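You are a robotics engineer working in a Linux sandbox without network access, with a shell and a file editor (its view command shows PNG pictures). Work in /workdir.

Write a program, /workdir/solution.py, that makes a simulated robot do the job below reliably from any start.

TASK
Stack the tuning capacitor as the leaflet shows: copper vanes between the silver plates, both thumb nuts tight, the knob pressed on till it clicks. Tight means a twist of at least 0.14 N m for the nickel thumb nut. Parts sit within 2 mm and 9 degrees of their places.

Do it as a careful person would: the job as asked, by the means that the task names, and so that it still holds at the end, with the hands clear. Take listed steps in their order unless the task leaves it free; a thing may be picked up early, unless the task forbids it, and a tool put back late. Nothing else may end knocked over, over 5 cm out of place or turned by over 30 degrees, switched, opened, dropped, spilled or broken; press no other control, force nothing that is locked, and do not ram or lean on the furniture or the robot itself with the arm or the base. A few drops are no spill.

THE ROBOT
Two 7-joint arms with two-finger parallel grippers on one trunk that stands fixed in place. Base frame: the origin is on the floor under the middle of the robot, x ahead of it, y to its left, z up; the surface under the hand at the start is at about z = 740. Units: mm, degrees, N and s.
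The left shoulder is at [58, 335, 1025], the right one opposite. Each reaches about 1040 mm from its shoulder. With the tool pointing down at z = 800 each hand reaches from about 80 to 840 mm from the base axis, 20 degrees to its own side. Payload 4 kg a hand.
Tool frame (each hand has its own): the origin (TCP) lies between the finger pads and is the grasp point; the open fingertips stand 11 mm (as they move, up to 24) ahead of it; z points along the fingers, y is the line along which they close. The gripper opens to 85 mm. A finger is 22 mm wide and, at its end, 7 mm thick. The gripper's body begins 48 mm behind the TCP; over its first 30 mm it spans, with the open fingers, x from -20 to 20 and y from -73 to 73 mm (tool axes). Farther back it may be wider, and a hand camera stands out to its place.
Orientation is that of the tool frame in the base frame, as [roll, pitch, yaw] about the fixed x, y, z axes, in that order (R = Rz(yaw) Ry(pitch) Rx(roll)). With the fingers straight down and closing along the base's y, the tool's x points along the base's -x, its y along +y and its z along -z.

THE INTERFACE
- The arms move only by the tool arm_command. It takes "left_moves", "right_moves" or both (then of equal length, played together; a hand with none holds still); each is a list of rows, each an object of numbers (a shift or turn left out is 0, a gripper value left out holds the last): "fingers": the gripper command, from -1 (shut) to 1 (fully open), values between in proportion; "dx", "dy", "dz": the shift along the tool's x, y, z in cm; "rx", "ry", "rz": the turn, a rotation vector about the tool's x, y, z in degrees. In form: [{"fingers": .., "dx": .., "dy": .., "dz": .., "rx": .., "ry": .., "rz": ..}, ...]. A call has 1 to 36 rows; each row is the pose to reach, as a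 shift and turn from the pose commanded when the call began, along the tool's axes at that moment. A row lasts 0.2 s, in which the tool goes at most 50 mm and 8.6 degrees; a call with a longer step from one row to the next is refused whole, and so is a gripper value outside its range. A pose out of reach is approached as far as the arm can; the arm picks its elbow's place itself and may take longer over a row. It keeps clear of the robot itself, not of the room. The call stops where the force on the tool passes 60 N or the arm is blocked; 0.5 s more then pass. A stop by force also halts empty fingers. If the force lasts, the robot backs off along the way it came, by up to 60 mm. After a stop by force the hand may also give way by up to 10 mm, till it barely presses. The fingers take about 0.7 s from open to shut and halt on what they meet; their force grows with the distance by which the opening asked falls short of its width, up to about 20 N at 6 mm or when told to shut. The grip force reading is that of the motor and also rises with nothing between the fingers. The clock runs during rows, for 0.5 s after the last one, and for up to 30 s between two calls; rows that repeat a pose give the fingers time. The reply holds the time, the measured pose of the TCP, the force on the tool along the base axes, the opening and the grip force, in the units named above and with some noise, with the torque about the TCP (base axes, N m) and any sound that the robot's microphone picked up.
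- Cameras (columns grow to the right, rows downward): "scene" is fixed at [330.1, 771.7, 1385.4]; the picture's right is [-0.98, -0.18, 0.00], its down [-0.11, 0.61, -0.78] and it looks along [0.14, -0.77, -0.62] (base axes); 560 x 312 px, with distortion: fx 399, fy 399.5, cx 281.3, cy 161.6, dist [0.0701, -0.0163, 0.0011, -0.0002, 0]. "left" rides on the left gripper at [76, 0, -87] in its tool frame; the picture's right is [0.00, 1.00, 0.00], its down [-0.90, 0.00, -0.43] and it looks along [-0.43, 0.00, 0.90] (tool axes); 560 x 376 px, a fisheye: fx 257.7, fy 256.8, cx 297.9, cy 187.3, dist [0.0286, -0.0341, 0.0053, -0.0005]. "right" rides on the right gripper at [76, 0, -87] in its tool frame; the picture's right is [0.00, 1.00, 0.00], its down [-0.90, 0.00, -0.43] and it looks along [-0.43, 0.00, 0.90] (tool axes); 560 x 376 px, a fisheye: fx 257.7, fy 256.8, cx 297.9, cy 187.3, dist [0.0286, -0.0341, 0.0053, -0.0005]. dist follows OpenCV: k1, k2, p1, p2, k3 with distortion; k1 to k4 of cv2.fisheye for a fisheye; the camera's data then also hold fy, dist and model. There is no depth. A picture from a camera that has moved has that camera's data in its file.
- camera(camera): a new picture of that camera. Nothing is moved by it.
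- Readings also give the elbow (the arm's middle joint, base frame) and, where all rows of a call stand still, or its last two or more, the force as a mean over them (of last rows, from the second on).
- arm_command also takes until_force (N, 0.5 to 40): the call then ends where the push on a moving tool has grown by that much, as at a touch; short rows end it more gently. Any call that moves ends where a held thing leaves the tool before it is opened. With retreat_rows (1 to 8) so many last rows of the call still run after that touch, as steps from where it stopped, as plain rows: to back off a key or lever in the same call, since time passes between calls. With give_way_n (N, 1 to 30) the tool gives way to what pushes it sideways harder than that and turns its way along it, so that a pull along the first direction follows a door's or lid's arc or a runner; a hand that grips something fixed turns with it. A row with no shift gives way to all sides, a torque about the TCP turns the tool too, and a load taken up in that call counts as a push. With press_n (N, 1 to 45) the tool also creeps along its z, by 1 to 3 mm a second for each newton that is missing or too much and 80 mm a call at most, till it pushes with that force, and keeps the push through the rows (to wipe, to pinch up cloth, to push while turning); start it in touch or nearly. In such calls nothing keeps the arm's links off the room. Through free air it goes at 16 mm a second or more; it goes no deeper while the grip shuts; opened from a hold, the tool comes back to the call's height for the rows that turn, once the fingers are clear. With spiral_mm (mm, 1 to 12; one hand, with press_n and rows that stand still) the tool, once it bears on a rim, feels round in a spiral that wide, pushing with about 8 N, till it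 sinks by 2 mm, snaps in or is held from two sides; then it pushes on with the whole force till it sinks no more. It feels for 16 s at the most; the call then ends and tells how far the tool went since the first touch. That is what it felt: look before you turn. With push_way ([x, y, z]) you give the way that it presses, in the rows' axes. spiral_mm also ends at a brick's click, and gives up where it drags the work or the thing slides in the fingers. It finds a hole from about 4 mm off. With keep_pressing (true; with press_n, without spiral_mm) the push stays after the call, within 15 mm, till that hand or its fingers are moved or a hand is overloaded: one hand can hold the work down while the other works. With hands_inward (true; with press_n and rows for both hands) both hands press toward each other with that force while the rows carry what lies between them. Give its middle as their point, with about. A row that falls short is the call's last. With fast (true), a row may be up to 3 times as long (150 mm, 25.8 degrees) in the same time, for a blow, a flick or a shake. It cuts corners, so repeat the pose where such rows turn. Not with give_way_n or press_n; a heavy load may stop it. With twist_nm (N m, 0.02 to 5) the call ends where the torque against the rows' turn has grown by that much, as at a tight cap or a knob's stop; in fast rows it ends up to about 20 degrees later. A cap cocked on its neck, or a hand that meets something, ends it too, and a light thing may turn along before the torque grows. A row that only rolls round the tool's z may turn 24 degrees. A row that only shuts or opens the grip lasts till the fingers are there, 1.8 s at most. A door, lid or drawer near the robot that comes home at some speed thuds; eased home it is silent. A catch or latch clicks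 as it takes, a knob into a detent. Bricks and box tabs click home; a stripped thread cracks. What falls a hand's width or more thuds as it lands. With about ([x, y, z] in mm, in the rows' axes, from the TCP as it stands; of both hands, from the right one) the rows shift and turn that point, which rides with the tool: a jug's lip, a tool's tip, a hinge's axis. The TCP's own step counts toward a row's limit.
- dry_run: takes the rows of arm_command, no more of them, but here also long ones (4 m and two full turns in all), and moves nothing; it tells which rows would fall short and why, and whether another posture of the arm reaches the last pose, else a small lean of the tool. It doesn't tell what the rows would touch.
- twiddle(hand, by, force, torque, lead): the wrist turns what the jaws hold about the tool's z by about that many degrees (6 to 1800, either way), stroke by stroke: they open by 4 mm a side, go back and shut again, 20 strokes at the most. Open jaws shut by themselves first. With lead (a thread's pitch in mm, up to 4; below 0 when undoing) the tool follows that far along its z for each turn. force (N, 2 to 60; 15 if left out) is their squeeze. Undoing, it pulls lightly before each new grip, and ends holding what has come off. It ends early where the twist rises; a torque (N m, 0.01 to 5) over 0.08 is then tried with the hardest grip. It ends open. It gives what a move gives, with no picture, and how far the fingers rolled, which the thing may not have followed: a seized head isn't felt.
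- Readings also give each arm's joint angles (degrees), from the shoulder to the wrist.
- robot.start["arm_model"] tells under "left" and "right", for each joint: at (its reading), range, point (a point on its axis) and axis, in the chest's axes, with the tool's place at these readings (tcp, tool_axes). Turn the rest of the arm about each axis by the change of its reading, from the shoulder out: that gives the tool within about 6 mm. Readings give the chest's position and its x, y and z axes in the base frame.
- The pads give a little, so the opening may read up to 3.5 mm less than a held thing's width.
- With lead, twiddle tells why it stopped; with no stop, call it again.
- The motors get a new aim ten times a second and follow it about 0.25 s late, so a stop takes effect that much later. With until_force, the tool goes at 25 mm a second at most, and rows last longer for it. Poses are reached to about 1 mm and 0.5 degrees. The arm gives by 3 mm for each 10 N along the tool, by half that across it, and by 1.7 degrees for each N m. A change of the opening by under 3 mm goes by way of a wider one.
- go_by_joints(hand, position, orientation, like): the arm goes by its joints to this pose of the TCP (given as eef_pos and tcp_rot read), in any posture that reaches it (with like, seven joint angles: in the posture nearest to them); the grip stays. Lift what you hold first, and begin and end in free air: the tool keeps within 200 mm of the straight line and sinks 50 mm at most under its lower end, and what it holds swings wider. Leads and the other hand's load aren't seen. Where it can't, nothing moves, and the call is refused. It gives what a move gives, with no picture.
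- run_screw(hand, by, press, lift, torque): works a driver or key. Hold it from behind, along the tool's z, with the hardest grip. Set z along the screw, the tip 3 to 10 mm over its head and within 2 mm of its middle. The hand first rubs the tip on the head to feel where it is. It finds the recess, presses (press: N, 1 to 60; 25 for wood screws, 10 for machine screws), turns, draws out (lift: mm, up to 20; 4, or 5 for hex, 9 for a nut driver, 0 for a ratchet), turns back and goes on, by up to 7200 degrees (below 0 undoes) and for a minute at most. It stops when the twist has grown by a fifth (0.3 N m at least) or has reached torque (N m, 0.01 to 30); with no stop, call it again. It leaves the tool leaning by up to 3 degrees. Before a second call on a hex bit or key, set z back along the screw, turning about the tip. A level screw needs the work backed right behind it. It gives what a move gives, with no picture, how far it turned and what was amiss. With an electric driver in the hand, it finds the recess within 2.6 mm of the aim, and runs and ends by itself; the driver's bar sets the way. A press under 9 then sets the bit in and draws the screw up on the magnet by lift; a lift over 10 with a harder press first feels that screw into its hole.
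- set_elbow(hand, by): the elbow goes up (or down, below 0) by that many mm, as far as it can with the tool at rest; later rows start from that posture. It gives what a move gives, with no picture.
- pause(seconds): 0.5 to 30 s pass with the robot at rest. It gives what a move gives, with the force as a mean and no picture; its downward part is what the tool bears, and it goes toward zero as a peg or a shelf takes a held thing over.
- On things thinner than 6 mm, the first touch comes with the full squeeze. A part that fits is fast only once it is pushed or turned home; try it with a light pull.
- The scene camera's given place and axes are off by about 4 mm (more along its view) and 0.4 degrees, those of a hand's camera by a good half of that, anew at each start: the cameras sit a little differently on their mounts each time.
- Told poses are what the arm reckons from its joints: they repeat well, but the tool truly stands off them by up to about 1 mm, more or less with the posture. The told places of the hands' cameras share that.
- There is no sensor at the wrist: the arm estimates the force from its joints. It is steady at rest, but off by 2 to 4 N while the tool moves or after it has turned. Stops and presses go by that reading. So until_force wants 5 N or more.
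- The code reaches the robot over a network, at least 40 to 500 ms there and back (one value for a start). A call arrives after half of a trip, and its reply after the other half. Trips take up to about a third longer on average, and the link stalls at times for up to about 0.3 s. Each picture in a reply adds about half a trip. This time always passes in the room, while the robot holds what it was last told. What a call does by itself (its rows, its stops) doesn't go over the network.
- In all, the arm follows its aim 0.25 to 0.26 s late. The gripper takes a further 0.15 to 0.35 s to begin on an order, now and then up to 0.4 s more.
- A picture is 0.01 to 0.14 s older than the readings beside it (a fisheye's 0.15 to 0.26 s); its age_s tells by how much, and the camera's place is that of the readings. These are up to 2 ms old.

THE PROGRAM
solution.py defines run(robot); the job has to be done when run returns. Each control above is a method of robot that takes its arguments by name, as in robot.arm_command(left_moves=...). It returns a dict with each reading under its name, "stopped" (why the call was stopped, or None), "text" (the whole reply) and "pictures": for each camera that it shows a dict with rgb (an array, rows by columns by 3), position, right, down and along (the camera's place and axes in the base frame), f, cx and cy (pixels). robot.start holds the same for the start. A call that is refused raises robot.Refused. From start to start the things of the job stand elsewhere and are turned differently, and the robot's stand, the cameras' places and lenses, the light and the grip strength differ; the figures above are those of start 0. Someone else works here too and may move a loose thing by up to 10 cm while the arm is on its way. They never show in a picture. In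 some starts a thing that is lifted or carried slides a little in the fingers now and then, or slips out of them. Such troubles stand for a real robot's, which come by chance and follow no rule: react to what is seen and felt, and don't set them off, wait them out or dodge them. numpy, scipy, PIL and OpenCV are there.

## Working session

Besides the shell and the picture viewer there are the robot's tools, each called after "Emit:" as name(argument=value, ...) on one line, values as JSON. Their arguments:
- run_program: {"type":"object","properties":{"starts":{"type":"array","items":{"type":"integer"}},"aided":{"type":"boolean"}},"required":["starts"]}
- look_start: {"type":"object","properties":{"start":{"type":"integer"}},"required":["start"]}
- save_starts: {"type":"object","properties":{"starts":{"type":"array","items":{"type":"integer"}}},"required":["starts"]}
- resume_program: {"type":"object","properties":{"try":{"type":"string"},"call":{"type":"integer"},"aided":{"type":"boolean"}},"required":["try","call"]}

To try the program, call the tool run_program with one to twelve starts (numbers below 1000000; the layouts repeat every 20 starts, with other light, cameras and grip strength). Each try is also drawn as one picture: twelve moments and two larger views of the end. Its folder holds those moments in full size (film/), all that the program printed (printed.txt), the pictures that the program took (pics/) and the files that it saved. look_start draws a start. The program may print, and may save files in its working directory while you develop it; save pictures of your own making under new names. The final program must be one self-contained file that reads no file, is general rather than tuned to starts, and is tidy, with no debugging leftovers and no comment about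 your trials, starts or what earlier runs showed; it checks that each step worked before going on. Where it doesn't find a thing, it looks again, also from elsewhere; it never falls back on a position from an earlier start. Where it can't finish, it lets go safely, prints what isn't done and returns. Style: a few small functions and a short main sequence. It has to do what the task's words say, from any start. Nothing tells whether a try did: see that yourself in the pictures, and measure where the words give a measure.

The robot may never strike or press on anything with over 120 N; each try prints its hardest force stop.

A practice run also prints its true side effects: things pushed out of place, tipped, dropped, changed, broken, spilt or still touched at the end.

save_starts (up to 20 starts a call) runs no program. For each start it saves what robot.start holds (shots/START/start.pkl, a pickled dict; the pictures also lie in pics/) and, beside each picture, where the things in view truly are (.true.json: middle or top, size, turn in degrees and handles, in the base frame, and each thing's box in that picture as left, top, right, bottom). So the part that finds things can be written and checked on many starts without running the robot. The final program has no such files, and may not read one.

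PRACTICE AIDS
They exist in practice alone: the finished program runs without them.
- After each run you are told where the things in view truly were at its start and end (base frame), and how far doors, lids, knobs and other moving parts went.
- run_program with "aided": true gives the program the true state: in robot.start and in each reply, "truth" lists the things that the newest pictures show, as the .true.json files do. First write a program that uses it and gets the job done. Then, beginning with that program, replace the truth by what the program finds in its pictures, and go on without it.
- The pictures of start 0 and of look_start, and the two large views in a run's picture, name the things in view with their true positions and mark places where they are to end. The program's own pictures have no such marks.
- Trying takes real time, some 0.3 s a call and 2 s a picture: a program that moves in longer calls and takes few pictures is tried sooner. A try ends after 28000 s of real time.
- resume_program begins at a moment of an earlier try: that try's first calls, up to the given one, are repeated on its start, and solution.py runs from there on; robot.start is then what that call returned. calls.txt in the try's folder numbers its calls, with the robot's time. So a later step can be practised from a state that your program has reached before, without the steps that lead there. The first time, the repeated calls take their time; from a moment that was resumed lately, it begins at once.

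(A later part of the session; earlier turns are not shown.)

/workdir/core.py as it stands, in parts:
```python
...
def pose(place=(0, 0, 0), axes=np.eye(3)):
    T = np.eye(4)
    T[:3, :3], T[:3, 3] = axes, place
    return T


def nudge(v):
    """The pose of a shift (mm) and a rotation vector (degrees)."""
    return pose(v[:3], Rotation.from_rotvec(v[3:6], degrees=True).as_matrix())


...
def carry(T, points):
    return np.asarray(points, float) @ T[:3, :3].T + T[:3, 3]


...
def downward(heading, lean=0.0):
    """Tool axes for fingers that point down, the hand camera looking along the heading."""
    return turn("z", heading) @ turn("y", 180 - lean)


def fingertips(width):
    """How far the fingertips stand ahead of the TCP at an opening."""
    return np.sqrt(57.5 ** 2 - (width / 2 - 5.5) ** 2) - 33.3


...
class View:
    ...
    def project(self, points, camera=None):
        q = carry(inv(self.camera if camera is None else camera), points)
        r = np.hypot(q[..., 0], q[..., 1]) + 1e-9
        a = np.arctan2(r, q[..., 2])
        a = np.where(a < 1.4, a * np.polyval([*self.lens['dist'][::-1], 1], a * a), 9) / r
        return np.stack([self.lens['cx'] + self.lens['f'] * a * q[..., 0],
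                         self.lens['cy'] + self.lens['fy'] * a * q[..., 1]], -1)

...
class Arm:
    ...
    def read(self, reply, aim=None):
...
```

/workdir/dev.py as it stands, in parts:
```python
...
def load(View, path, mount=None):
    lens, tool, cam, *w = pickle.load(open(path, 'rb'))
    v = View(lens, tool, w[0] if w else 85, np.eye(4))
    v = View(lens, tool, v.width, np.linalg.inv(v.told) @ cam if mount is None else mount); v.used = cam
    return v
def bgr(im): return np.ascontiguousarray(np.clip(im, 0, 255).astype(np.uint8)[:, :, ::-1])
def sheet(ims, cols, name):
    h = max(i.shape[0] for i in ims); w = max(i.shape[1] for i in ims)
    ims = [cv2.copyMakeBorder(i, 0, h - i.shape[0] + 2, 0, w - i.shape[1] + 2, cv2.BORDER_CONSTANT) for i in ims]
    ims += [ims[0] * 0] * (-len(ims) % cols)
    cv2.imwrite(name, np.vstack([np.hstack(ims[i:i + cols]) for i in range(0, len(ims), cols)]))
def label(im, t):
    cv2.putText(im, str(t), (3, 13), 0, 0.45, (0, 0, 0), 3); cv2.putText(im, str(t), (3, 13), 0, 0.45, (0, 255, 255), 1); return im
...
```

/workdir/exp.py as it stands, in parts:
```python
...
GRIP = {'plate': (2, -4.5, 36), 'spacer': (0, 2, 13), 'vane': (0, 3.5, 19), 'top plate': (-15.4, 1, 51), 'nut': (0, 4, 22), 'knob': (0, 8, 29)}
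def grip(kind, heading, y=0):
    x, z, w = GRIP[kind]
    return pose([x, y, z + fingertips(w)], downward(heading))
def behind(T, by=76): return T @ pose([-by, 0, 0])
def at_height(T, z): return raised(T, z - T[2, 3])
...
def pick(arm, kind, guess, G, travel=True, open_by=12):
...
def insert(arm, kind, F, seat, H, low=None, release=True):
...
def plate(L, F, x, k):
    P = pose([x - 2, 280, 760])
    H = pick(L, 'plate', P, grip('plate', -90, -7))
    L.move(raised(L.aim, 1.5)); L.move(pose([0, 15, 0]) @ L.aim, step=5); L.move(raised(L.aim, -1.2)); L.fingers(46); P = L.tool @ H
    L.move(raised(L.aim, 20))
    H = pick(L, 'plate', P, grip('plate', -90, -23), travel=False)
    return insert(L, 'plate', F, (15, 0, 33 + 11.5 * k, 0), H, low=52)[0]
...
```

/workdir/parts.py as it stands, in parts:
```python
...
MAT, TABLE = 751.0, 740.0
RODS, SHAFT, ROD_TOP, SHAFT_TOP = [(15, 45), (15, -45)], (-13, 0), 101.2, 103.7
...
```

```bash
cd /workdir && cat vis.py parts.py dbg.py
```

```text
# ---------------------------------------------------------------- edge models and their fit to pictures

ANY, LIGHT, DARK, WARM = (0, 0, 0), (0.58, 0.58, 0.58), (-0.58, -0.58, -0.58), (0.6, 0.2, -0.77)
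ALWAYS, NEAR, FAR = 0, 1, -1


def rim(corners, z, tone=ANY, seen=ALWAYS, bulge=0.0, pitch=2.0, trim=0.0):
    """Edge samples along a level, anticlockwise outline: point, tangent, tone, side seen from, bulge."""
    rows = []
    for a, b in zip(np.array(corners, float), np.roll(corners, -1, 0)):
        length = np.linalg.norm(b - a)
        n, t = max(1, round((length - 2 * trim) / pitch)), (b - a) / length
        rows += [[*(a + t * (trim + (length - 2 * trim) * (i + 0.5) / n)), z, *t, 0, *tone, seen, bulge] for i in range(n)]
    return np.array(rows)


def circle(radius, centre=(0, 0), n=None, start=0, end=360):
    a = np.radians(np.linspace(start, end, n or max(16, int(radius * 4)), endpoint=end - start < 360))
    return np.array(centre) + radius * np.c_[np.cos(a), np.sin(a)]


def ring(radius, z, centre=(0, 0), tone=ANY, seen=ALWAYS):
    n = max(16, int(radius * 4))
    return rim(circle(radius / np.cos(np.pi / n), centre, n), z, tone, seen)


def post(radius, low, high, centre=(0, 0), tone=ANY):
    """Edge samples along both flanks of an upright cylinder."""
    heights = np.arange(low + 0.75, high, 1.5)
    return np.array([[*centre, z, 0, 0, way, *tone, ALWAYS, radius] for z in heights for way in (1, -1)])


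def box(x, y, centre=(0, 0)):
    return np.array([(x, -y), (x, y), (-x, y), (-x, -y)]) + centre


def find_edges(view, model, T, reach):
    """For each visible sample the nearest strong edge across it: (samples, normals, edge pixels, contrast)."""
    points, tangents = carry(T, model[:, :3]), model[:, 3:6] @ T[:3, :3].T
    sight = view.camera[:3, 3] - points
    distance = np.linalg.norm(sight, axis=1)
    facing = np.sum(np.cross(tangents, T[:3, 2]) * sight, 1) / distance
    pixels = view.project(points)
    along = view.project(points + 0.1 * tangents) - pixels
    length = np.linalg.norm(along, axis=1) + 1e-9
    along /= length[:, None]
    normal = np.c_[-along[:, 1], along[:, 0]]
    sideways = np.cross(tangents, sight)
    sideways /= np.linalg.norm(sideways, axis=1)[:, None] + 1e-9
    points = points + model[:, 10:11] * sideways
    pixels = view.project(points)
    ok = view.clear(pixels) & (facing * model[:, 9] >= 0) & (length * distance > 0.02 * view.lens['f'])
    if not ok.any():
        return np.zeros((0, 3)), np.zeros((0, 2)), np.zeros((0, 2)), np.zeros(0), ok
    points, pixels, along, normal, tone = points[ok], pixels[ok], along[ok], normal[ok], model[ok, 6:9]
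    steps = np.arange(-reach - 1.0, reach + 1.01, 0.5)
    line = pixels[:, None] + steps[:, None] * normal[:, None]
    profile = sum(view.sample(line + s * along[:, None]) for s in (-0.8, 0, 0.8)) / 3
    slope = profile[:, :-2] - profile[:, 2:]
    strength = np.where(tone.any(1)[:, None], np.sum(slope * tone[:, None], 2), np.linalg.norm(slope, axis=2))
    before, here, after = strength[:, :-2], strength[:, 1:-1], strength[:, 2:]
    score = np.where((here >= before) & (here > after), here, 0) * np.exp(-0.7 * (steps[2:-2] / reach) ** 2)
    i, best = np.arange(len(score)), score.argmax(1)
    before, here, after = before[i, best], here[i, best], after[i, best]
    offset = steps[2:-2][best] + 0.25 * (after - before) / np.maximum(2 * here - before - after, 1e-3)
    contrast = np.where(score[i, best] > 0, here, 0)
    return carry(inv(T), points), normal, pixels + np.clip(offset, -reach, reach)[:, None] * normal, contrast, ok


def fit(model, views, T, spread, held=False, mount_spread=None, reaches=(5, 4, 3, 2, 1.5, 1.5)):
    """Refine a thing's pose on the edges in the views; a held thing's pose is relative to the tool.

    spread: how far the pose may be off along and about the thing's own axes (mm, degrees).
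    Returns the pose, the share of its edges that are there and, with mount_spread, the camera's offset.
    """
    prior = np.maximum(np.r_[spread, np.zeros(6) if mount_spread is None else mount_spread], 1e-4)
    free, x = np.flatnonzero(prior > 1e-3), np.zeros(12)
    cameras = [view.camera for view in views]

    def placed(view, x):
        return (view.tool if held else np.eye(4)) @ T @ nudge(x[:6])

    def misfit(x, edges):
        return np.concatenate([np.sum(normal * (view.project(carry(placed(view, x), points), camera @ nudge(x[6:])) - found), 1)
                               for view, camera, (points, normal, found, *_) in zip(views, cameras, edges)])

    for reach in reaches:
        for view, camera in zip(views, cameras):
            view.camera = camera @ nudge(x[6:])
        edges = [find_edges(view, model, placed(view, x), reach) for view in views]
        contrast = np.concatenate([e[3] for e in edges])
        if len(contrast) < 8:
            return T, 0.0
        trust = np.clip((contrast - 4) / 16, 0, 1)
        r = misfit(x, edges)
        J = np.array([misfit(x + 0.01 * np.eye(12)[k], edges) - r for k in free]).T / 0.01
        step = np.zeros(len(free))
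        for _ in range(6):
            w = trust / (1 + ((r + J @ step) / (0.35 * reach)) ** 2) ** 2
            step = -np.linalg.solve(J.T @ (J * w[:, None]) + np.diag(prior[free] ** -2),
                                    J.T @ (w * r) + x[free] / prior[free] ** 2)
        x[free] += step
    share = float(np.mean((np.abs(r + J @ step) < 0.9) * np.clip((contrast - 4) / 6, 0, 1)))
    for view, camera in zip(views, cameras):
        view.camera = camera @ nudge(x[6:])
    return T @ nudge(x[:6]), share


# ---------------------------------------------------------------- the kit (mm; x runs from the shaft to the rods)

MAT, TABLE = 751.0, 740.0
RODS, SHAFT, ROD_TOP, SHAFT_TOP = [(15, 45), (15, -45)], (-13, 0), 101.2, 103.7


def mirrored(half):
    return np.array([(x, -y) for x, y in half[::-1]] + half, float)


BASE = np.vstack([rim(box(45.3, 64.3), 18.3, LIGHT, FAR, bulge=3.6, trim=3),
                  rim(box(48.7, 67.6), 15.5, LIGHT, NEAR, trim=4)])
TIPS = np.vstack([ring(2, ROD_TOP, c) for c in RODS] + [ring(2, SHAFT_TOP, SHAFT)]
                 + [post(3, 88, 99, c) for c in (*RODS, SHAFT)])
COLLARS = np.vstack([part for c, r, z in ((RODS[0], 6.9, 33.2), (RODS[1], 6.9, 33.2), (SHAFT, 9.4, 39.2))
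                     for part in (ring(r, z, c, WARM, FAR), ring(r, 22, c, WARM, NEAR), post(r, 23, 32, c, WARM))])
PLATE_SHAPE = mirrored([(20.1, 36.1), (6.2, 53.1), (-16, 53.1)])
VANE_SHAPE = np.vstack([circle(42.1, n=25, start=-90, end=90), [(-9.1, 8), (-9.1, -8)]])
TOP_SHAPE = mirrored([(10.1, 54.9), (-13.8, 54.9), (-40.8, 13)])
EDGES = {
    'plate': np.vstack([rim(PLATE_SHAPE, 1.5, trim=1), ring(3.1, 1.5, (0, 45)), ring(3.1, 1.5, (0, -45))]),
    'spacer': np.vstack([ring(6.6, 10), ring(3.7, 10, tone=DARK), ring(6.5, 0, seen=NEAR), post(6.5, 1, 9)]),
    'vane': np.vstack([rim(VANE_SHAPE, 1.5, pitch=2.5), ring(9.5, 11.7), rim(box(3.1, 3.1), 11.7, DARK, pitch=1, trim=0.7)]),
    'top plate': np.vstack([rim(TOP_SHAPE, 6, seen=FAR, trim=1), rim(TOP_SHAPE, 0, seen=NEAR, trim=1),
                            ring(3.4, 6, (0, 45)), ring(3.4, 6, (0, -45)),
                            ring(8.1, 13, (-28, 0), WARM), ring(3.2, 13, (-28, 0), DARK)]),
    'nut': np.vstack([ring(10.9, 14), ring(3.05, 14, tone=DARK)]),
    'knob': np.vstack([ring(21, 1.5, tone=DARK), ring(14.6, 19.5, tone=DARK, seen=FAR)]),
}


import pickle as _pk
np.set_printoptions(precision=2, suppress=True, linewidth=200)
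def log(*a):
    with open('log.txt', 'a') as f:
        print(*a, file=f)
def keep(v, name):
    _pk.dump((v.lens, v.tool, v.camera, v.width), open(name + '.pkl', 'wb'))
    return v
```

```bash
cd /workdir && cat exp.py dev.py
```

```text
N = [0]
def snap(arm, tag):
    N[0] += 1
    return keep(arm.look(), f'{N[0]:03d}_{tag}')
def st(arm, tag):
    r = arm.reply
    log(f"   {tag} t={r['t']}", arm.tool[:3, 3], 'w', arm.width, r[arm.side + '_finger_force'], 'F', arm.force, r['stopped'], [l for l in r['text'].split('\n') if not l.startswith(('left', 'right', 'chest', 't:'))])
GRIP = {'plate': (2, -4.5, 36), 'spacer': (0, 2, 13), 'vane': (0, 3.5, 19), 'top plate': (-15.4, 1, 51), 'nut': (0, 4, 22), 'knob': (0, 8, 29)}
def grip(kind, heading, y=0):
    x, z, w = GRIP[kind]
    return pose([x, y, z + fingertips(w)], downward(heading))
def behind(T, by=76): return T @ pose([-by, 0, 0])
def at_height(T, z): return raised(T, z - T[2, 3])
def settle(arm, T):
    for i in range(4):
        arm.move(T, rest=1)
        e = twist(inv(T) @ arm.tool)
        if np.hypot(*e[:2]) < 0.45: break
        arm.move(raised(T, 1.5))
    log('   settle', i, e)
def pick(arm, kind, guess, G, travel=True, open_by=12):
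    w = GRIP[kind][2]
    sp = [5, 5, 1, 0, 0, 4 if kind in ('plate', 'vane', 'top plate') else 0]
    T = guess @ G
    if travel:
        arm.move(at_height(arm.aim, 905)); arm.travel(at_height(behind(T, 60), 905)); arm.fingers(w + open_by)
        arm.move(raised(behind(T, 60), 45), rest=2); a = snap(arm, kind + '_a')
        P, sh = fit(EDGES[kind], [a], guess, sp, reaches=(8, 6, 4, 3, 2, 1.5)); log(kind, 'a', twist(P), sh)
        vs = [a]
    else: P = guess; vs = []
    arm.move(raised(P @ G, 25), rest=2); b = snap(arm, kind + '_b')
    P, sh = fit(EDGES[kind], vs + [b], P, sp); log(kind, 'ab', twist(P), sh)
    arm.move(raised(P @ G, 8)); arm.move(P @ G, step=2, until_force=8); st(arm, 'down')
    arm.fingers(0); st(arm, 'shut')
    H0 = inv(arm.tool) @ P
    c = snap(arm, kind + '_c')
    H1, sh = fit(EDGES[kind], [c], H0, [2, 2, 0.1, 0, 0, sp[5]], held=True); log('  held', twist(inv(H0) @ H1), sh, H1[:3, 3])
    return H1
def insert(arm, kind, F, seat, H, low=None, release=True):
    arm.move(raised(arm.aim, 10), step=5)
    arm.move(at_height(arm.aim, 905))
    top = SHAFT_TOP if kind in ('vane', 'knob', 'top plate') else ROD_TOP
    def tool(z): return F @ pose([*seat[:2], z], turn('z', seat[3])) @ inv(H)
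    arm.travel(at_height(behind(tool(top + 15)), 905))
    arm.move(behind(tool(top + 15)), rest=2); a = snap(arm, kind + '_ia')
    arm.move(tool(top + 15), rest=2); b = snap(arm, kind + '_ib')
    F2, sh = fit(np.vstack([BASE, TIPS]), [a, b], F, [3, 3, 1, 0, 0, 2], reaches=(3, 2, 1.5, 1.5)); log(kind, 'frame', twist(F2), sh); F = F2
    r = kind in ('plate', 'vane', 'top plate')
    H2, sh = fit(EDGES[kind], [a, b], H, [2, 2, 0.2, 2 * r, 2 * r, 3 * r], held=True, reaches=(3, 2, 1.5, 1.5)); log('  held', twist(inv(H) @ H2), sh); H = H2
    settle(arm, tool(top + 2.5)); st(arm, 'above')
    arm.move(tool(top - 8), step=0.8, until_force=6); st(arm, 'entered')
    snap(arm, kind + '_in')
    if arm.reply['stopped']: raise SystemExit
    if not release: return F, H
    arm.move(tool(max(seat[2] + 1, low or 0)), step=3, until_force=8); st(arm, 'low')
    arm.fingers(GRIP[kind][2] + 8); st(arm, 'open')
    arm.move(at_height(arm.aim, 890), rest=2); st(arm, 'up'); v = snap(arm, kind + '_done')
    S = F @ pose(seat[:3], turn('z', seat[3]))
    S2, sh = fit(EDGES[kind], [v], S, [.5, .5, 3, 0, 0, 1 * r]); log('  seated', twist(inv(S) @ S2), sh)
    return F, H
def calib(L, F):
    vs = []
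    for h in [30, 105, 180, -105]:
        L.travel(pose([*F[:2, 3], 900], downward(h))); L.move(L.aim, rest=1); vs.append(snap(L, 'cal'))
    L.move(behind(L.aim, 70), rest=2); vs.append(snap(L, 'cal'))
    F, sh = fit(np.vstack([BASE, TIPS, COLLARS]), vs, F, [5, 5, .05, 0, 0, 3], mount_spread=[3, 3, 3, .3, .3, .3], reaches=(6, 5, 4, 3, 3, 2, 1.5, 1.5))
    L.mount = inv(vs[0].told) @ vs[0].camera
    log('calib', twist(F), sh, twist(L.mount))
    return F
def plate(L, F, x, k):
    P = pose([x - 2, 280, 760])
    H = pick(L, 'plate', P, grip('plate', -90, -7))
    L.move(raised(L.aim, 1.5)); L.move(pose([0, 15, 0]) @ L.aim, step=5); L.move(raised(L.aim, -1.2)); L.fingers(46); P = L.tool @ H
    L.move(raised(L.aim, 20))
    H = pick(L, 'plate', P, grip('plate', -90, -23), travel=False)
    return insert(L, 'plate', F, (15, 0, 33 + 11.5 * k, 0), H, low=52)[0]
def run(robot):
    L, R = Arm(robot, 'left'), Arm(robot, 'right')
    R.travel(pose([380, -380, 1000], downward(90)))
    F = calib(L, pose([456, 85, MAT]))
    L.move(pose([360, 40, 900], downward(-105))); L.fingers(13); L.move(at_height(L.aim, 780)); L.move(at_height(L.aim, 765), step=0.6, until_force=5); st(L, 'touch'); L.move(at_height(L.aim, 800))
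    F = plate(L, F, 535, 0)
    for p, c in (((512, 202), RODS[0]), ((342, 106), RODS[1])):
        H = pick(L, 'spacer', pose([*p, MAT]), grip('spacer', -90))
        F, _ = insert(L, 'spacer', F, (*c, 34.5, 0), H)
    H = pick(L, 'vane', pose([486, -120, MAT]), grip('vane', 180))
    F, _ = insert(L, 'vane', F, (*SHAFT, 39, 0), H)
    F = plate(L, F, 465, 1)
import pickle, numpy as np, cv2
np.set_printoptions(precision=2, suppress=True, linewidth=200)
def load(View, path, mount=None):
    lens, tool, cam, *w = pickle.load(open(path, 'rb'))
    v = View(lens, tool, w[0] if w else 85, np.eye(4))
    v = View(lens, tool, v.width, np.linalg.inv(v.told) @ cam if mount is None else mount); v.used = cam
    return v
def bgr(im): return np.ascontiguousarray(np.clip(im, 0, 255).astype(np.uint8)[:, :, ::-1])
def sheet(ims, cols, name):
    h = max(i.shape[0] for i in ims); w = max(i.shape[1] for i in ims)
    ims = [cv2.copyMakeBorder(i, 0, h - i.shape[0] + 2, 0, w - i.shape[1] + 2, cv2.BORDER_CONSTANT) for i in ims]
    ims += [ims[0] * 0] * (-len(ims) % cols)
    cv2.imwrite(name, np.vstack([np.hstack(ims[i:i + cols]) for i in range(0, len(ims), cols)]))
def label(im, t):
    cv2.putText(im, str(t), (3, 13), 0, 0.45, (0, 0, 0), 3); cv2.putText(im, str(t), (3, 13), 0, 0.45, (0, 255, 255), 1); return im
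def overlay(v, model, T, find_edges, carry, zoom=3, margin=12, reach=1.5, size=None, centre=None):
    pts, n, found, c, ok = find_edges(v, model, T, reach)
    px = v.project(carry(T, pts))
    if len(px) == 0: px = v.project(carry(T, model[:, :3])); found = px; c = np.zeros(len(px))
    lo = np.floor(px.min(0) - margin); hi = px.max(0) + margin
    if size: lo = np.floor(((lo + hi) / 2 if centre is None else centre) - np.array(size) / 2); hi = lo + size
    M = np.array([[zoom, 0, -lo[0] * zoom], [0, zoom, -lo[1] * zoom]], float)
    im = cv2.warpAffine(bgr(v.rgb), M, tuple(((hi - lo) * zoom).astype(int)), flags=cv2.INTER_CUBIC)
    for p, f, k in zip(px, found, c):
        good = k > 7 and np.linalg.norm(p - f) < 0.9
        cv2.circle(im, tuple(np.round((p - lo) * zoom * 8).astype(int)), 8, (0, 255, 0) if good else (0, 0, 255), -1, cv2.LINE_AA, 3)
    return im
```

```bash
cd /workdir && python - <<'E'
s=open('exp.py').read()
s=s[:s.index('def run(robot):')]
s=s.replace('''def grip(kind, heading, y=0):
    x, z, w = GRIP[kind]
    return pose([x, y, z + fingertips(w)], downward(heading))''','''def grip(kind, heading, y=0, lean=0, dx=0):
    x, z, w = GRIP[kind]
    return pose([x + dx, y, z + 11 * abs(np.sin(np.radians(lean)))], downward(heading, lean)) @ pose([0, 0, -fingertips(w)])''')
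s=s.replace("def behind(T, by=76): return T @ pose([-by, 0, 0])","def behind(T, by=76): return at_height(T @ pose([-by, 0, 0]), T[2, 3])")
open('expb.py','w').write(s)
open('run2.py','w').write('''
def spacer(L, F, p, z, h, k, side, lean=0, dx=0, hi=-90):
    H = pick(L, 'spacer', pose([*p, z]), grip('spacer', h, lean=lean, dx=dx))
    return insert(L, 'spacer', F, (*RODS[side], 34.5 + 11.5 * k, hi - h), H)[0]
def run(robot):
    L, R = Arm(robot, 'left'), Arm(robot, 'right')
    L.mount = nudge(np.array([0.08, -2.76, 1.84, -0.09, 0.27, -0.28]))
    F = pose([456.2, 85, MAT])
    F = spacer(L, F, (339, 199), MAT, -90, 1, 0)
    F = spacer(L, F, (287, 88), MAT, -130, 1, 1)
    H = pick(L, 'vane', pose([398, -120, MAT]), grip('vane', 180))
    F, _ = insert(L, 'vane', F, (*SHAFT, 50.5, 0), H)
    F = plate(L, F, 395, 2)
    F = spacer(L, F, (276, 218), MAT, 153, 2, 0, lean=12)
    F = spacer(L, F, (276, -106), MAT, -140, 2, 1)
    H = pick(L, 'vane', pose([310, -120, MAT]), grip('vane', 180))
    F, _ = insert(L, 'vane', F, (*SHAFT, 62, 0), H)
    F = plate(L, F, 325, 3)
    F = spacer(L, F, (242, 296), TABLE, 170, 3, 0, lean=20)
    F = spacer(L, F, (259, 43), TABLE, 180, 3, 1, dx=-4)
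    H = pick(L, 'top plate', pose([568.8, 85, 761]), grip('top plate', -90))
    F, _ = insert(L, 'top plate', F, (15, 0, 79, 0), H)
''')
E
cat core.py vis.py parts.py dbg.py expb.py run2.py > solution.py
python - <<'E'
import json,glob,numpy as np
d=json.load(open(glob.glob('/workdir/shots/0/*scene*.true.json')[0] if glob.glob('/workdir/shots/0/*scene*.true.json') else glob.glob('/workdir/shots/0/pics/*scene*.true.json')[0]))
print(str(d)[:2500])
E
```

```text
{'time_s': 0.0, 'things': [{'name': 'capacitor frame', 'centre': [456.0, 85.0, 802.0], 'size': [144.0, 106.0, 103.0], 'yaw': -90.0, 'tilt': 0, 'foot_top_z': [751.0, 854.0], 'box': [253, 140, 308, 210]}, {'name': 'fixed plate', 'centre': [325.0, 280.0, 761.0], 'size': [106.0, 36.0, 2.0], 'yaw': -90.0, 'tilt': 0, 'foot_top_z': [760.0, 761.0], 'box': [320, 237, 343, 284]}, {'name': 'brass spacer', 'centre': [512.0, 202.0, 756.0], 'size': [13.0, 13.0, 10.0], 'yaw': -178.0, 'tilt': 0, 'foot_top_z': [751.0, 761.0], 'box': [243, 214, 250, 223]}, {'name': 'brass spacer', 'centre': [287.0, 88.0, 756.0], 'size': [13.0, 13.0, 10.0], 'yaw': 138.0, 'tilt': 0, 'foot_top_z': [751.0, 761.0], 'box': [351, 191, 358, 199]}, {'name': 'copper moving vane', 'centre': [326.0, -120.0, 757.0], 'size': [84.0, 52.0, 12.0], 'yaw': -90.0, 'tilt': 0, 'foot_top_z': [751.0, 763.0], 'box': [333, 134, 353, 153]}, {'name': 'fixed plate', 'centre': [395.0, 280.0, 761.0], 'size': [106.0, 36.0, 2.0], 'yaw': -90.0, 'tilt': 0, 'foot_top_z': [760.0, 761.0], 'box': [283, 232, 308, 278]}, {'name': 'brass spacer', 'centre': [259.0, 43.0, 745.0], 'size': [13.0, 13.0, 10.0], 'yaw': 17.0, 'tilt': 0, 'foot_top_z': [740.0, 750.0], 'box': [364, 184, 369, 190]}, {'name': 'brass spacer', 'centre': [276.0, -106.0, 756.0], 'size': [13.0, 13.0, 10.0], 'yaw': -81.0, 'tilt':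 0, 'foot_top_z': [751.0, 761.0], 'box': [359, 143, 364, 149]}, {'name': 'copper moving vane', 'centre': [414.0, -120.0, 757.0], 'size': [84.0, 52.0, 12.0], 'yaw': -90.0, 'tilt': 0, 'foot_top_z': [751.0, 763.0], 'box': [301, 131, 320, 149]}, {'name': 'fixed plate', 'centre': [465.0, 280.0, 761.0], 'size': [106.0, 36.0, 2.0], 'yaw': -90.0, 'tilt': 0, 'foot_top_z': [760.0, 761.0], 'box': [247, 228, 274, 272]}, {'name': 'brass spacer', 'centre': [242.0, 296.0, 745.0], 'size': [13.0, 13.0, 10.0], 'yaw': -60.0, 'tilt': 0, 'foot_top_z': [740.0, 750.0], 'box': [371, 273, 378, 282]}, {'name': 'brass spacer', 'centre': [342.0, 106.0, 756.0], 'size': [13.0, 13.0, 10.0], 'yaw': 83.0, 'tilt': 0, 'foot_top_z': [751.0, 761.0], 'box': [327, 194, 332, 201]}, {'name': 'copper moving vane', 'centre': [502.0, -120.0, 757.0], 'size': [84.0, 52.0, 12.0], 'yaw': -90.0, 'tilt': 0, 'foot_top_z': [751.0, 763.0], 'box': [269, 128, 288, 146]}, {'name': 'fixed plate', 'centre': [535.0, 280.0, 761.0], 'size': [106.0, 36.0, 2.0], 'yaw': -90.0, 'tilt': 0, 'foot_top_z': [760.0, 761.0], 'box': [211, 223, 241, 267]}, {'name': 'brass spacer', 'centre': [276.0, 218.0, 756.0], '
```

Emit:
resume_program(try="006_start0", call=183)

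```text
start 0: the program ran to its end; ended at 709 s after 285 calls; force stops 0; side effects: tc spacer is still touched; picture: runs/007_start0/film.png
truly, at the start (base frame, mm): capacitor frame middle [456.0, 85.0, 802.0], turned -90.0 degrees; fixed plate middle [325.0, 280.0, 761.0], turned -90.0 degrees; brass spacer middle [512.0, 202.0, 756.0], turned -178.0 degrees; brass spacer middle [287.0, 88.0, 756.0], turned 138.0 degrees; copper moving vane middle [326.0, -120.0, 757.0], turned -90.0 degrees; fixed plate middle [395.0, 280.0, 761.0], turned -90.0 degrees; brass spacer middle [259.0, 43.0, 745.0], turned 17.0 degrees; brass spacer middle [276.0, -106.0, 756.0], turned -81.0 degrees; copper moving vane middle [414.0, -120.0, 757.0], turned -90.0 degrees; fixed plate middle [465.0, 280.0, 761.0], turned -90.0 degrees; brass spacer middle [242.0, 296.0, 745.0], turned -60.0 degrees; brass spacer middle [342.0, 106.0, 756.0], turned 83.0 degrees; copper moving vane middle [502.0, -120.0, 757.0], turned -90.0 degrees; fixed plate middle [535.0, 280.0, 761.0], turned -90.0 degrees; brass spacer middle [276.0, 218.0, 756.0], turned 110.0 degrees; brass spacer middle [339.0, 199.0, 756.0], turned 153.0 degrees
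truly, at the end (base frame, mm): capacitor frame middle [456.0, 85.0, 802.0], turned -90.0 degrees; fixed plate middle [473.0, 85.0, 815.0], turned -90.0 degrees; copper moving vane middle [459.0, 85.0, 817.0], turned -90.0 degrees; fixed plate middle [473.0, 85.0, 806.0], turned -90.0 degrees; brass spacer middle [472.0, 40.0, 854.0], turned 113.0 degrees; copper moving vane middle [459.0, 85.0, 806.0], turned -90.0 degrees; fixed plate middle [473.0, 85.0, 795.0], turned -90.0 degrees; brass spacer middle [471.0, 130.0, 817.0], turned 32.0 degrees; copper moving vane middle [459.0, 85.0, 794.0], turned -90.0 degrees; fixed plate middle [473.0, 85.0, 784.0], turned -90.0 degrees; brass spacer middle [275.0, 217.0, 756.0], turned 171.0 degrees; top plate middle [554.0, 85.0, 764.0], turned -90.0 degrees; nickel thumb nut middle [307.0, -27.0, 757.0], turned -90.0 degrees; nickel thumb nut middle [363.0, -27.0, 757.0], turned -90.0 degrees; skirted knob middle [465.0, -33.0, 761.0], turned -90.0 degrees; blue job board middle [435.0, 85.0, 750.0], turned -90.0 degrees
```

```bash
cd /workdir && cut -c1-220 runs/007_start0/log.txt | grep -v "   down\|   up\|   open" ; cat runs/007_start0/printed.txt | tail -5
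```

```text
spacer a [339.1  198.98 750.96   0.     0.     0.  ] 0.8431372549019608
spacer ab [339.24 198.91 751.3    0.     0.     0.  ] 0.8290598290598291
   shut t=298.0 [339.4 198.5 777.9] w 12.1 19.6 F [-0.6 -1.4  0.4] None []
  held [ 0.48 -0.38  0.   -0.   -0.    0.  ] 0.8809440497196082 [-0.02  0.32 26.6 ]
spacer frame [456.2   84.81 750.81   0.     0.     0.05] 0.815927954148273
  held [-0.23 -0.35  0.   -0.   -0.    0.  ] 0.7971014492753623
   settle 0 [-0.14 -0.08 -0.09 -0.   -0.    0.05]
   above t=309.3 [471.  130.  881.2] w 12.1 20.3 F [ 0.  -2.2  0.3] None []
   entered t=312.9 [471.2 130.  871. ] w 12.1 19.9 F [0.3 1.8 0.9] None []
   low t=317.4 [471.1 130.2 825. ] w 12.1 19.9 F [ 1.1 -3.  -2.1] None []
  seated [ 0.04  0.05 -1.23  0.    0.    0.  ] 0.7527204055786132
spacer a [287.04  88.04 751.24   0.     0.     0.  ] 0.9615384615384616
spacer ab [287.12  88.   751.67   0.     0.     0.  ] 0.8682447186222783
   shut t=334.9 [287.4  88.2 778.3] w 12.8 20.8 F [-0.9  0.3  0.9] None []
  held [-0.05 -0.15  0.    0.   -0.    0.  ] 0.77165184149871 [-0.48  0.02 26.63]
spacer frame [456.1   85.34 750.58   0.     0.    -0.02] 0.9810917013390476
  held [ 0.08  0.14 -0.    0.   -0.    0.  ] 0.9274623862140257
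   settle 3 [ 0.05 -0.34 -0.09  0.1   0.    0.18]
   above t=353.2 [470.8  40.7 881. ] w 12.8 19.8 F [-1.2  2.5  0.5] None []
   entered t=356.8 [470.7  41.  870.4] w 12.8 20.5 F [1.  1.  0.2] None []
   low t=361.3 [471.4  40.3 824.5] w 12.8 20.2 F [-1.3  0.5  0.3] None []
  seated [ 0.2  -0.17  0.18  0.    0.    0.  ] 0.8265180465502616
vane a [ 398.11 -120.11  752.22    0.      0.      0.15] 0.9053904981840225
vane ab [ 398.16 -120.07  752.23    0.      0.      0.1 ] 0.9358038936961781
   shut t=380.5 [ 398.3 -120.1  779.8] w 18.7 19.4 F [-1.  -0.2 -1.1] None []
  held [ 0.17 -0.   -0.01 -0.   -0.   -0.12] 0.9606535684915236 [ 0.18  0.02 27.58]
vane frame [456.03  85.07 750.76   0.     0.     0.01] 0.7979835255390559
  held [-0.21  0.22 -0.07  0.09  0.88  0.16] 0.8210509988799576
   settle 0 [-0.27 -0.14 -0.5   0.09 -0.38 -0.13]
   above t=391.8 [442.5  85.  885.1] w 18.7 19.7 F [-1.8 -0.3 -1.4] None []
   entered t=395.4 [442.7  84.9 874. ] w 18.7 19.9 F [0.  1.1 0.3] None []
   low t=399.7 [442.7  84.8 829.8] w 18.7 19.6 F [2.8 0.3 0. ] None []
  seated [-0.04  0.03 -0.12  0.    0.   -0.09] 0.7361663862637111
plate a [393.13 280.2  761.26   0.     0.     0.04] 1.0
plate ab [393.23 280.2  761.4    0.     0.    -0.02] 0.9967213114754099
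   shut t=420.7 [394.9 273.1 780.1] w 36.1 19.6 F [-0.7 -0.9 -1.3] None []
  held [-0.5  -0.17 -0.01 -0.    0.    0.06] 0.9841269841269841 [ 6.86 -2.25 18.72]
plate ab [393.48 294.77 761.18  -0.     0.     0.  ] 1.0
   shut t=433.2 [395.7 271.2 779.4] w 36.1 19.6 F [-0.3  0.2  0.4] None []
  held [ 0.1  -0.08  0.04 -0.    0.    0.08] 0.9765625 [23.42 -2.22 18.25]
plate frame [456.1   86.03 750.71   0.     0.     0.04] 0.6090582110305371
  held [ 0.21  0.64 -0.05 -0.43  0.6   0.17] 0.7250384505037482
   settle 0 [ 0.33 -0.04  0.18 -0.   -0.23 -0.2 ]
   above t=444.7 [472.7  62.1 872.3] w 36.1 19.9 F [-0.9  0.4  0.1] None []
   entered t=448.3 [472.3  61.8 862.1] w 36.1 20.0 F [1.4 1.1 0.7] None []
   low t=452.2 [472.8  61.4 825.8] w 36.1 19.5 F [-0.7  0.3 -1.1] None []
  seated [-0.06 -0.83  0.63  0.    0.    0.12] 0.9193852352646162
spacer a [276.08 218.2  751.07   0.     0.     0.  ] 0.921875
spacer ab [276.21 218.09 751.99   0.     0.     0.  ] 0.9453125
   shut t=474.4 [280.6 216.1 780.2] w 12.8 19.8 F [ 0.5 -0.1 -0.8] None []
  held [-0.02  0.1  -0.    0.   -0.    0.  ] 0.8723383678330316 [ 1.19  0.02 28.6 ]
spacer frame [456.13  84.91 750.91   0.     0.     0.01] 0.8187529654082516
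  held [ 0.  0.  0.  0. -0.  0.] 0.0
   settle 0 [ 0.03 -0.08  0.11  0.12  0.1   0.11]
   above t=486.9 [470.9 134.8 882.7] w 0.0 16.6 F [-0.1  0.3  0.5] None []
   entered t=490.5 [471.2 134.5 874.6] w 0.0 16.3 F [-0.7  0.4  5. ] None []
   low t=492.3 [471.1 134.6 874.6] w 0.0 16.1 F [-0.6  0.2  0.2] stopped in row 3 (left hand): the force on the tool changed by as much as was asked; the commanded pose now lies on the row's line, as far along as the too
  seated [ 0.05 -0.17 -2.98  0.    0.   -0.  ] 0.2598816008369128
spacer a [ 275.94 -106.1   751.23    0.      0.      0.  ] 0.9807692307692307
spacer ab [ 275.99 -106.09  751.91    0.      0.      0.  ] 0.9396551724137931
   shut t=509.7 [ 276.3 -106.3  778.2] w 12.1 19.7 F [ 0.3 -1.1 -0.6] None []
  held [ 0.43 -0.15 -0.    0.   -0.   -0.  ] 0.7247980821700323 [ 0.13  0.03 26.29]
spacer frame [456.12  85.03 750.81   0.     0.    -0.03] 0.9527940108225896
  held [-0.15  0.02 -0.01  0.   -0.   -0.  ] 0.9155488678841364
   settle 0 [ 0.01 -0.07 -0.09  0.1  -0.1   0.07]
   above t=520.8 [471.1  40.  880.9] w 12.1 19.7 F [-1.1  0.2 -1.8] None []
   entered t=524.4 [471.   40.  870.4] w 12.1 19.5 F [0.9 0.5 1.2] None []
   low t=528.1 [471.1  39.9 835.6] w 12.1 19.7 F [-1.8 -1.9  0.6] None []
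  seated [ 0.07  0.05 -0.01  0.    0.    0.  ] 0.78125
vane a [ 310.16 -119.8   752.34    0.      0.      0.13] 0.9207649827003479
vane ab [ 310.15 -119.93  752.47    0.      0.      0.12] 0.9470089889954829
   shut t=546.8 [ 309.8 -120.   780.3] w 18.7 19.6 F [-1.1 -0.1 -0.8] None []
  held [-0.11 -0.12 -0.02  0.   -0.   -0.14] 0.9661749336454604 [ 0.24  0.15 27.85]
vane frame [456.1   85.1  750.75   0.     0.     0.04] 0.8129817814540741
  held [-0.08  0.24 -0.13  0.    1.29  0.23] 0.8451323142169435
   settle 3 [-0.61 -0.19 -0.1   0.11 -0.29 -0.17]
   above t=565.4 [441.9  84.9 886.3] w 18.7 20.1 F [ 0.6 -0.9 -0.5] None []
   entered t=569.2 [442.4  84.8 874.3] w 18.7 19.7 F [0.3 2.2 0.5] None []
   low t=572.7 [442.4  85.1 841.9] w 18.7 19.9 F [-0.6 -0.5 -0.8] None []
  seated [-0.21  0.36 -0.27  0.    0.   -0.02] 0.7489594450678144
plate a [323.07 280.1  761.07   0.     0.     0.02] 0.9931506849315068
plate ab [323.02 280.24 761.22   0.     0.     0.05] 0.9868852459016394
   shut t=593.1 [325.3 272.8 779.7] w 36.1 19.4 F [-0.3  0.7  0.2] None []
  held [ 0.58 -0.17  0.02  0.    0.    0.2 ] 1.0 [ 7.25 -1.71 18.47]
plate ab [323.21 295.19 761.45   0.     0.     0.23] 1.0
   shut t=606.4 [325.4 272.1 780.1] w 36.1 19.8 F [ 1.2 -0.3 -0.3] None []
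  held [ 0.32  0.11 -0.01 -0.    0.    0.1 ] 0.9922480620155039 [23.15 -1.86 18.74]
plate frame [456.01  84.85 750.75   0.     0.    -0.04] 0.67292585344405
  held [-0.2  -0.14 -0.04  0.84  0.61  0.1 ] 0.8574507177954189
   settle 1 [-0.33  0.11  0.11  0.02  0.04  0.03]
   above t=620.6 [472.8  61.7 873.4] w 36.1 19.8 F [ 0.1 -0.1 -1.1] None []
   entered t=624.2 [472.9  61.8 862.9] w 36.1 20.1 F [-0.1  0.3  0.9] None []
   low t=627.3 [472.7  62.1 838.3] w 36.1 19.8 F [ 1.4  0.2 -1. ] None []
  seated [ 0.4   0.05 -1.45  0.    0.   -0.18] 0.7473571640390521
spacer a [241.48 296.77 739.72   0.     0.     0.  ] 0.90625
spacer ab [241.72 296.48 740.65   0.     0.     0.  ] 0.9302325581395349
   shut t=649.4 [250.  295.  769.6] w 12.8 19.4 F [ 0.8  0.5 -0.4] None []
  held [-0.42  0.16  0.   -0.    0.    0.  ] 0.9101593580331887 [ 1.69 -0.07 30.22]
spacer frame [456.19  84.64 750.79   0.     0.     0.04] 0.7316444604478631
  held [ 0.16  0.48  0.01 -0.    0.    0.  ] 0.48642539395226364
   settle 0 [-0.04 -0.15 -0.06  0.01  0.1   0.04]
   above t=664.2 [471.6 138.4 883.5] w 12.1 19.5 F [-0.5  0.7 -0.4] None []
   entered t=667.8 [470.7 138.4 873.7] w 12.1 19.8 F [-3.7  0.1  1.9] None []
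   low t=670.7 [471.5 139.  850.4] w 12.1 20.2 F [-2.5 -0.3  0.8] None []
  seated [ 0.01 -0.22 -2.5   0.    0.    0.  ] 0.32681372715876655
spacer a [258.45  42.98 740.13   0.     0.     0.  ] 1.0
spacer ab [258.47  42.88 740.72   0.     0.     0.  ] 0.9739130434782609
   shut t=689.5 [254.3  43.1 766.7] w 12.1 20.3 F [ 1.6  0.  -2.8] None []
  held [-0.71  0.49  0.    0.    0.    0.  ] 1.0 [ 3.5  -0.36 25.98]
spacer frame [456.05  85.06 750.65   0.     0.     0.02] 0.9525681456778813
  held [ 1.08 -0.23 -0.01  0.    0.    0.  ] 0.9634544930250749
   settle 1 [-0.33  0.29 -0.35  0.1   0.1   0.02]
   above t=705.5 [471.4  35.2 880.7] w 12.1 20.1 F [ 0.3  0.9 -2.2] None []
   entered t=707.9 [471.6  35.4 877.1] w 12.1 19.6 F [-0.3  0.5  1.6] stopped in row 8 (left hand): the force on the tool changed by as much as was asked; the commanded pose now lies on the row's line, as far along as th
```

View /workdir/runs/007_start0/film.png

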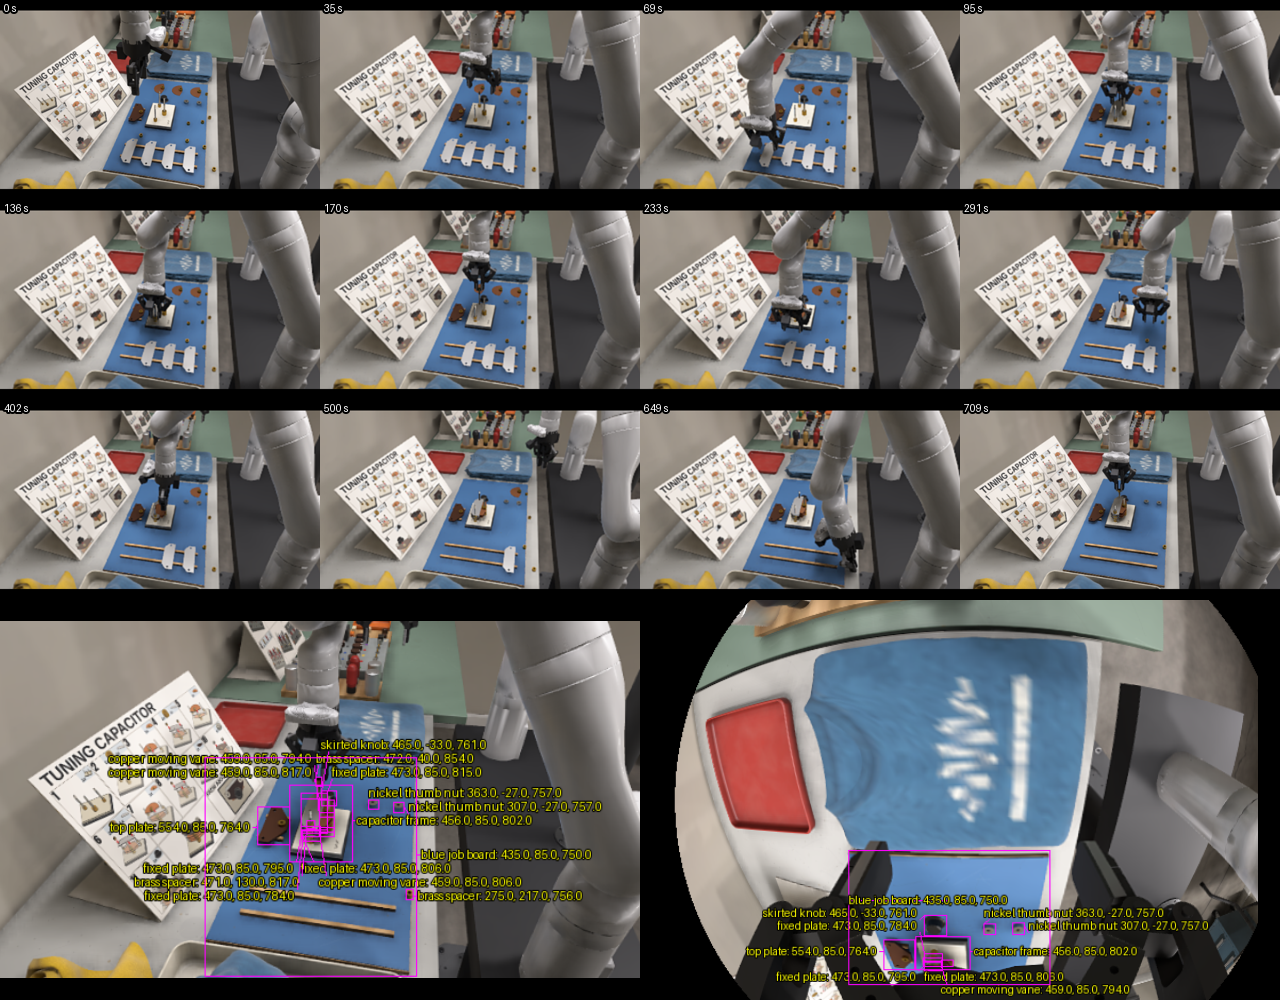

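```bash
cd /workdir && ls runs/007_start0/*.pkl | xargs -n1 basename | tr '\n' ' '; tail -12 runs/007_start0/calls.txt | cut -c1-200; grep -n "47[0-9]\.\|48[0-9]\." runs/007_start0/calls.txt | cut -c1-160 | head -20
cat > t5.py <<'E'
import sys,glob
from dev import *
exec(open('core.py').read()); exec(open('vis.py').read()); exec(open('parts.py').read())
run=sys.argv[1]; ims=[]
for n in sys.argv[2:]:
    f=glob.glob(f'runs/{run}*/{int(n):03d}_*.pkl')[0]
    v=load(View,f)
    c=v.project(carry(v.tool,[0,0,22])).astype(int)
    im=bgr(v.rgb)[c[1]-60:c[1]+60,c[0]-70:c[0]+70]
    ims.append(label(cv2.resize(im,None,fx=3,fy=3,interpolation=cv2.INTER_CUBIC),f.split('/')[-1]))
sheet(ims,3,'v/p1.png')
E
```

```text
001_spacer_a.pkl 002_spacer_b.pkl 003_spacer_c.pkl 004_spacer_ia.pkl 005_spacer_ib.pkl 006_spacer_in.pkl 007_spacer_done.pkl 008_spacer_a.pkl 009_spacer_b.pkl 010_spacer_c.pkl 011_spacer_ia.pkl 012_spacer_ib.pkl 013_spacer_in.pkl 014_spacer_done.pkl 015_vane_a.pkl 016_vane_b.pkl 017_vane_c.pkl 018_vane_ia.pkl 019_vane_ib.pkl 020_vane_in.pkl 021_vane_done.pkl 022_plate_a.pkl 023_plate_b.pkl 024_plate_c.pkl 025_plate_b.pkl 026_plate_c.pkl 027_plate_ia.pkl 028_plate_ib.pkl 029_plate_in.pkl 030_plate_done.pkl 031_spacer_a.pkl 032_spacer_b.pkl 033_spacer_c.pkl 034_spacer_ia.pkl 035_spacer_ib.pkl 036_spacer_in.pkl 037_spacer_done.pkl 038_spacer_a.pkl 039_spacer_b.pkl 040_spacer_c.pkl 041_spacer_ia.pkl 042_spacer_ib.pkl 043_spacer_in.pkl 044_spacer_done.pkl 045_vane_a.pkl 046_vane_b.pkl 047_vane_c.pkl 048_vane_ia.pkl 049_vane_ib.pkl 050_vane_in.pkl 051_vane_done.pkl 052_plate_a.pkl 053_plate_b.pkl 054_plate_c.pkl 055_plate_b.pkl 056_plate_c.pkl 057_plate_ia.pkl 058_plate_ib.pkl 059_plate_in.pkl 060_plate_done.pkl 061_spacer_a.pkl 062_spacer_b.pkl 063_spacer_c.pkl 064_spacer_ia.pkl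 065_spacer_ib.pkl 066_spacer_in.pkl 067_spacer_done.pkl 068_spacer_a.pkl 069_spacer_b.pkl 070_spacer_c.pkl 071_spacer_ia.pkl 072_spacer_ib.pkl 073_spacer_in.pkl 457 691.2 s arm_command
458 693.0 s arm_command
459 697.8 s go_by_joints
460 699.2 s arm_command
461 699.5 s camera
462 701.5 s arm_command
463 701.8 s camera
464 703.2 s arm_command
465 704.3 s arm_command
466 705.5 s arm_command
467 707.9 s arm_command
468 708.3 s camera
307:307 470.1 s camera
308:308 471.3 s arm_command
309:309 472.9 s arm_command
310:310 474.4 s arm_command
311:311 474.7 s camera
312:312 476.0 s arm_command
313:313 477.6 s arm_command
314:314 478.6 s go_by_joints
315:315 482.9 s arm_command
316:316 483.2 s camera
317:317 485.2 s arm_command
318:318 485.5 s camera
319:319 486.9 s arm_command
```

```bash
cd /workdir && python t5.py 007 33 34 63 64 65 66 70 72 73 && python - <<'E'
import pickle,glob
for n in (33,34,35): print(n,pickle.load(open(glob.glob(f'/workdir/runs/007_start0/{n:03d}*.pkl')[0],'rb'))[3])
E
```

```text
33 12.8
34 0.0
35 0.0
```

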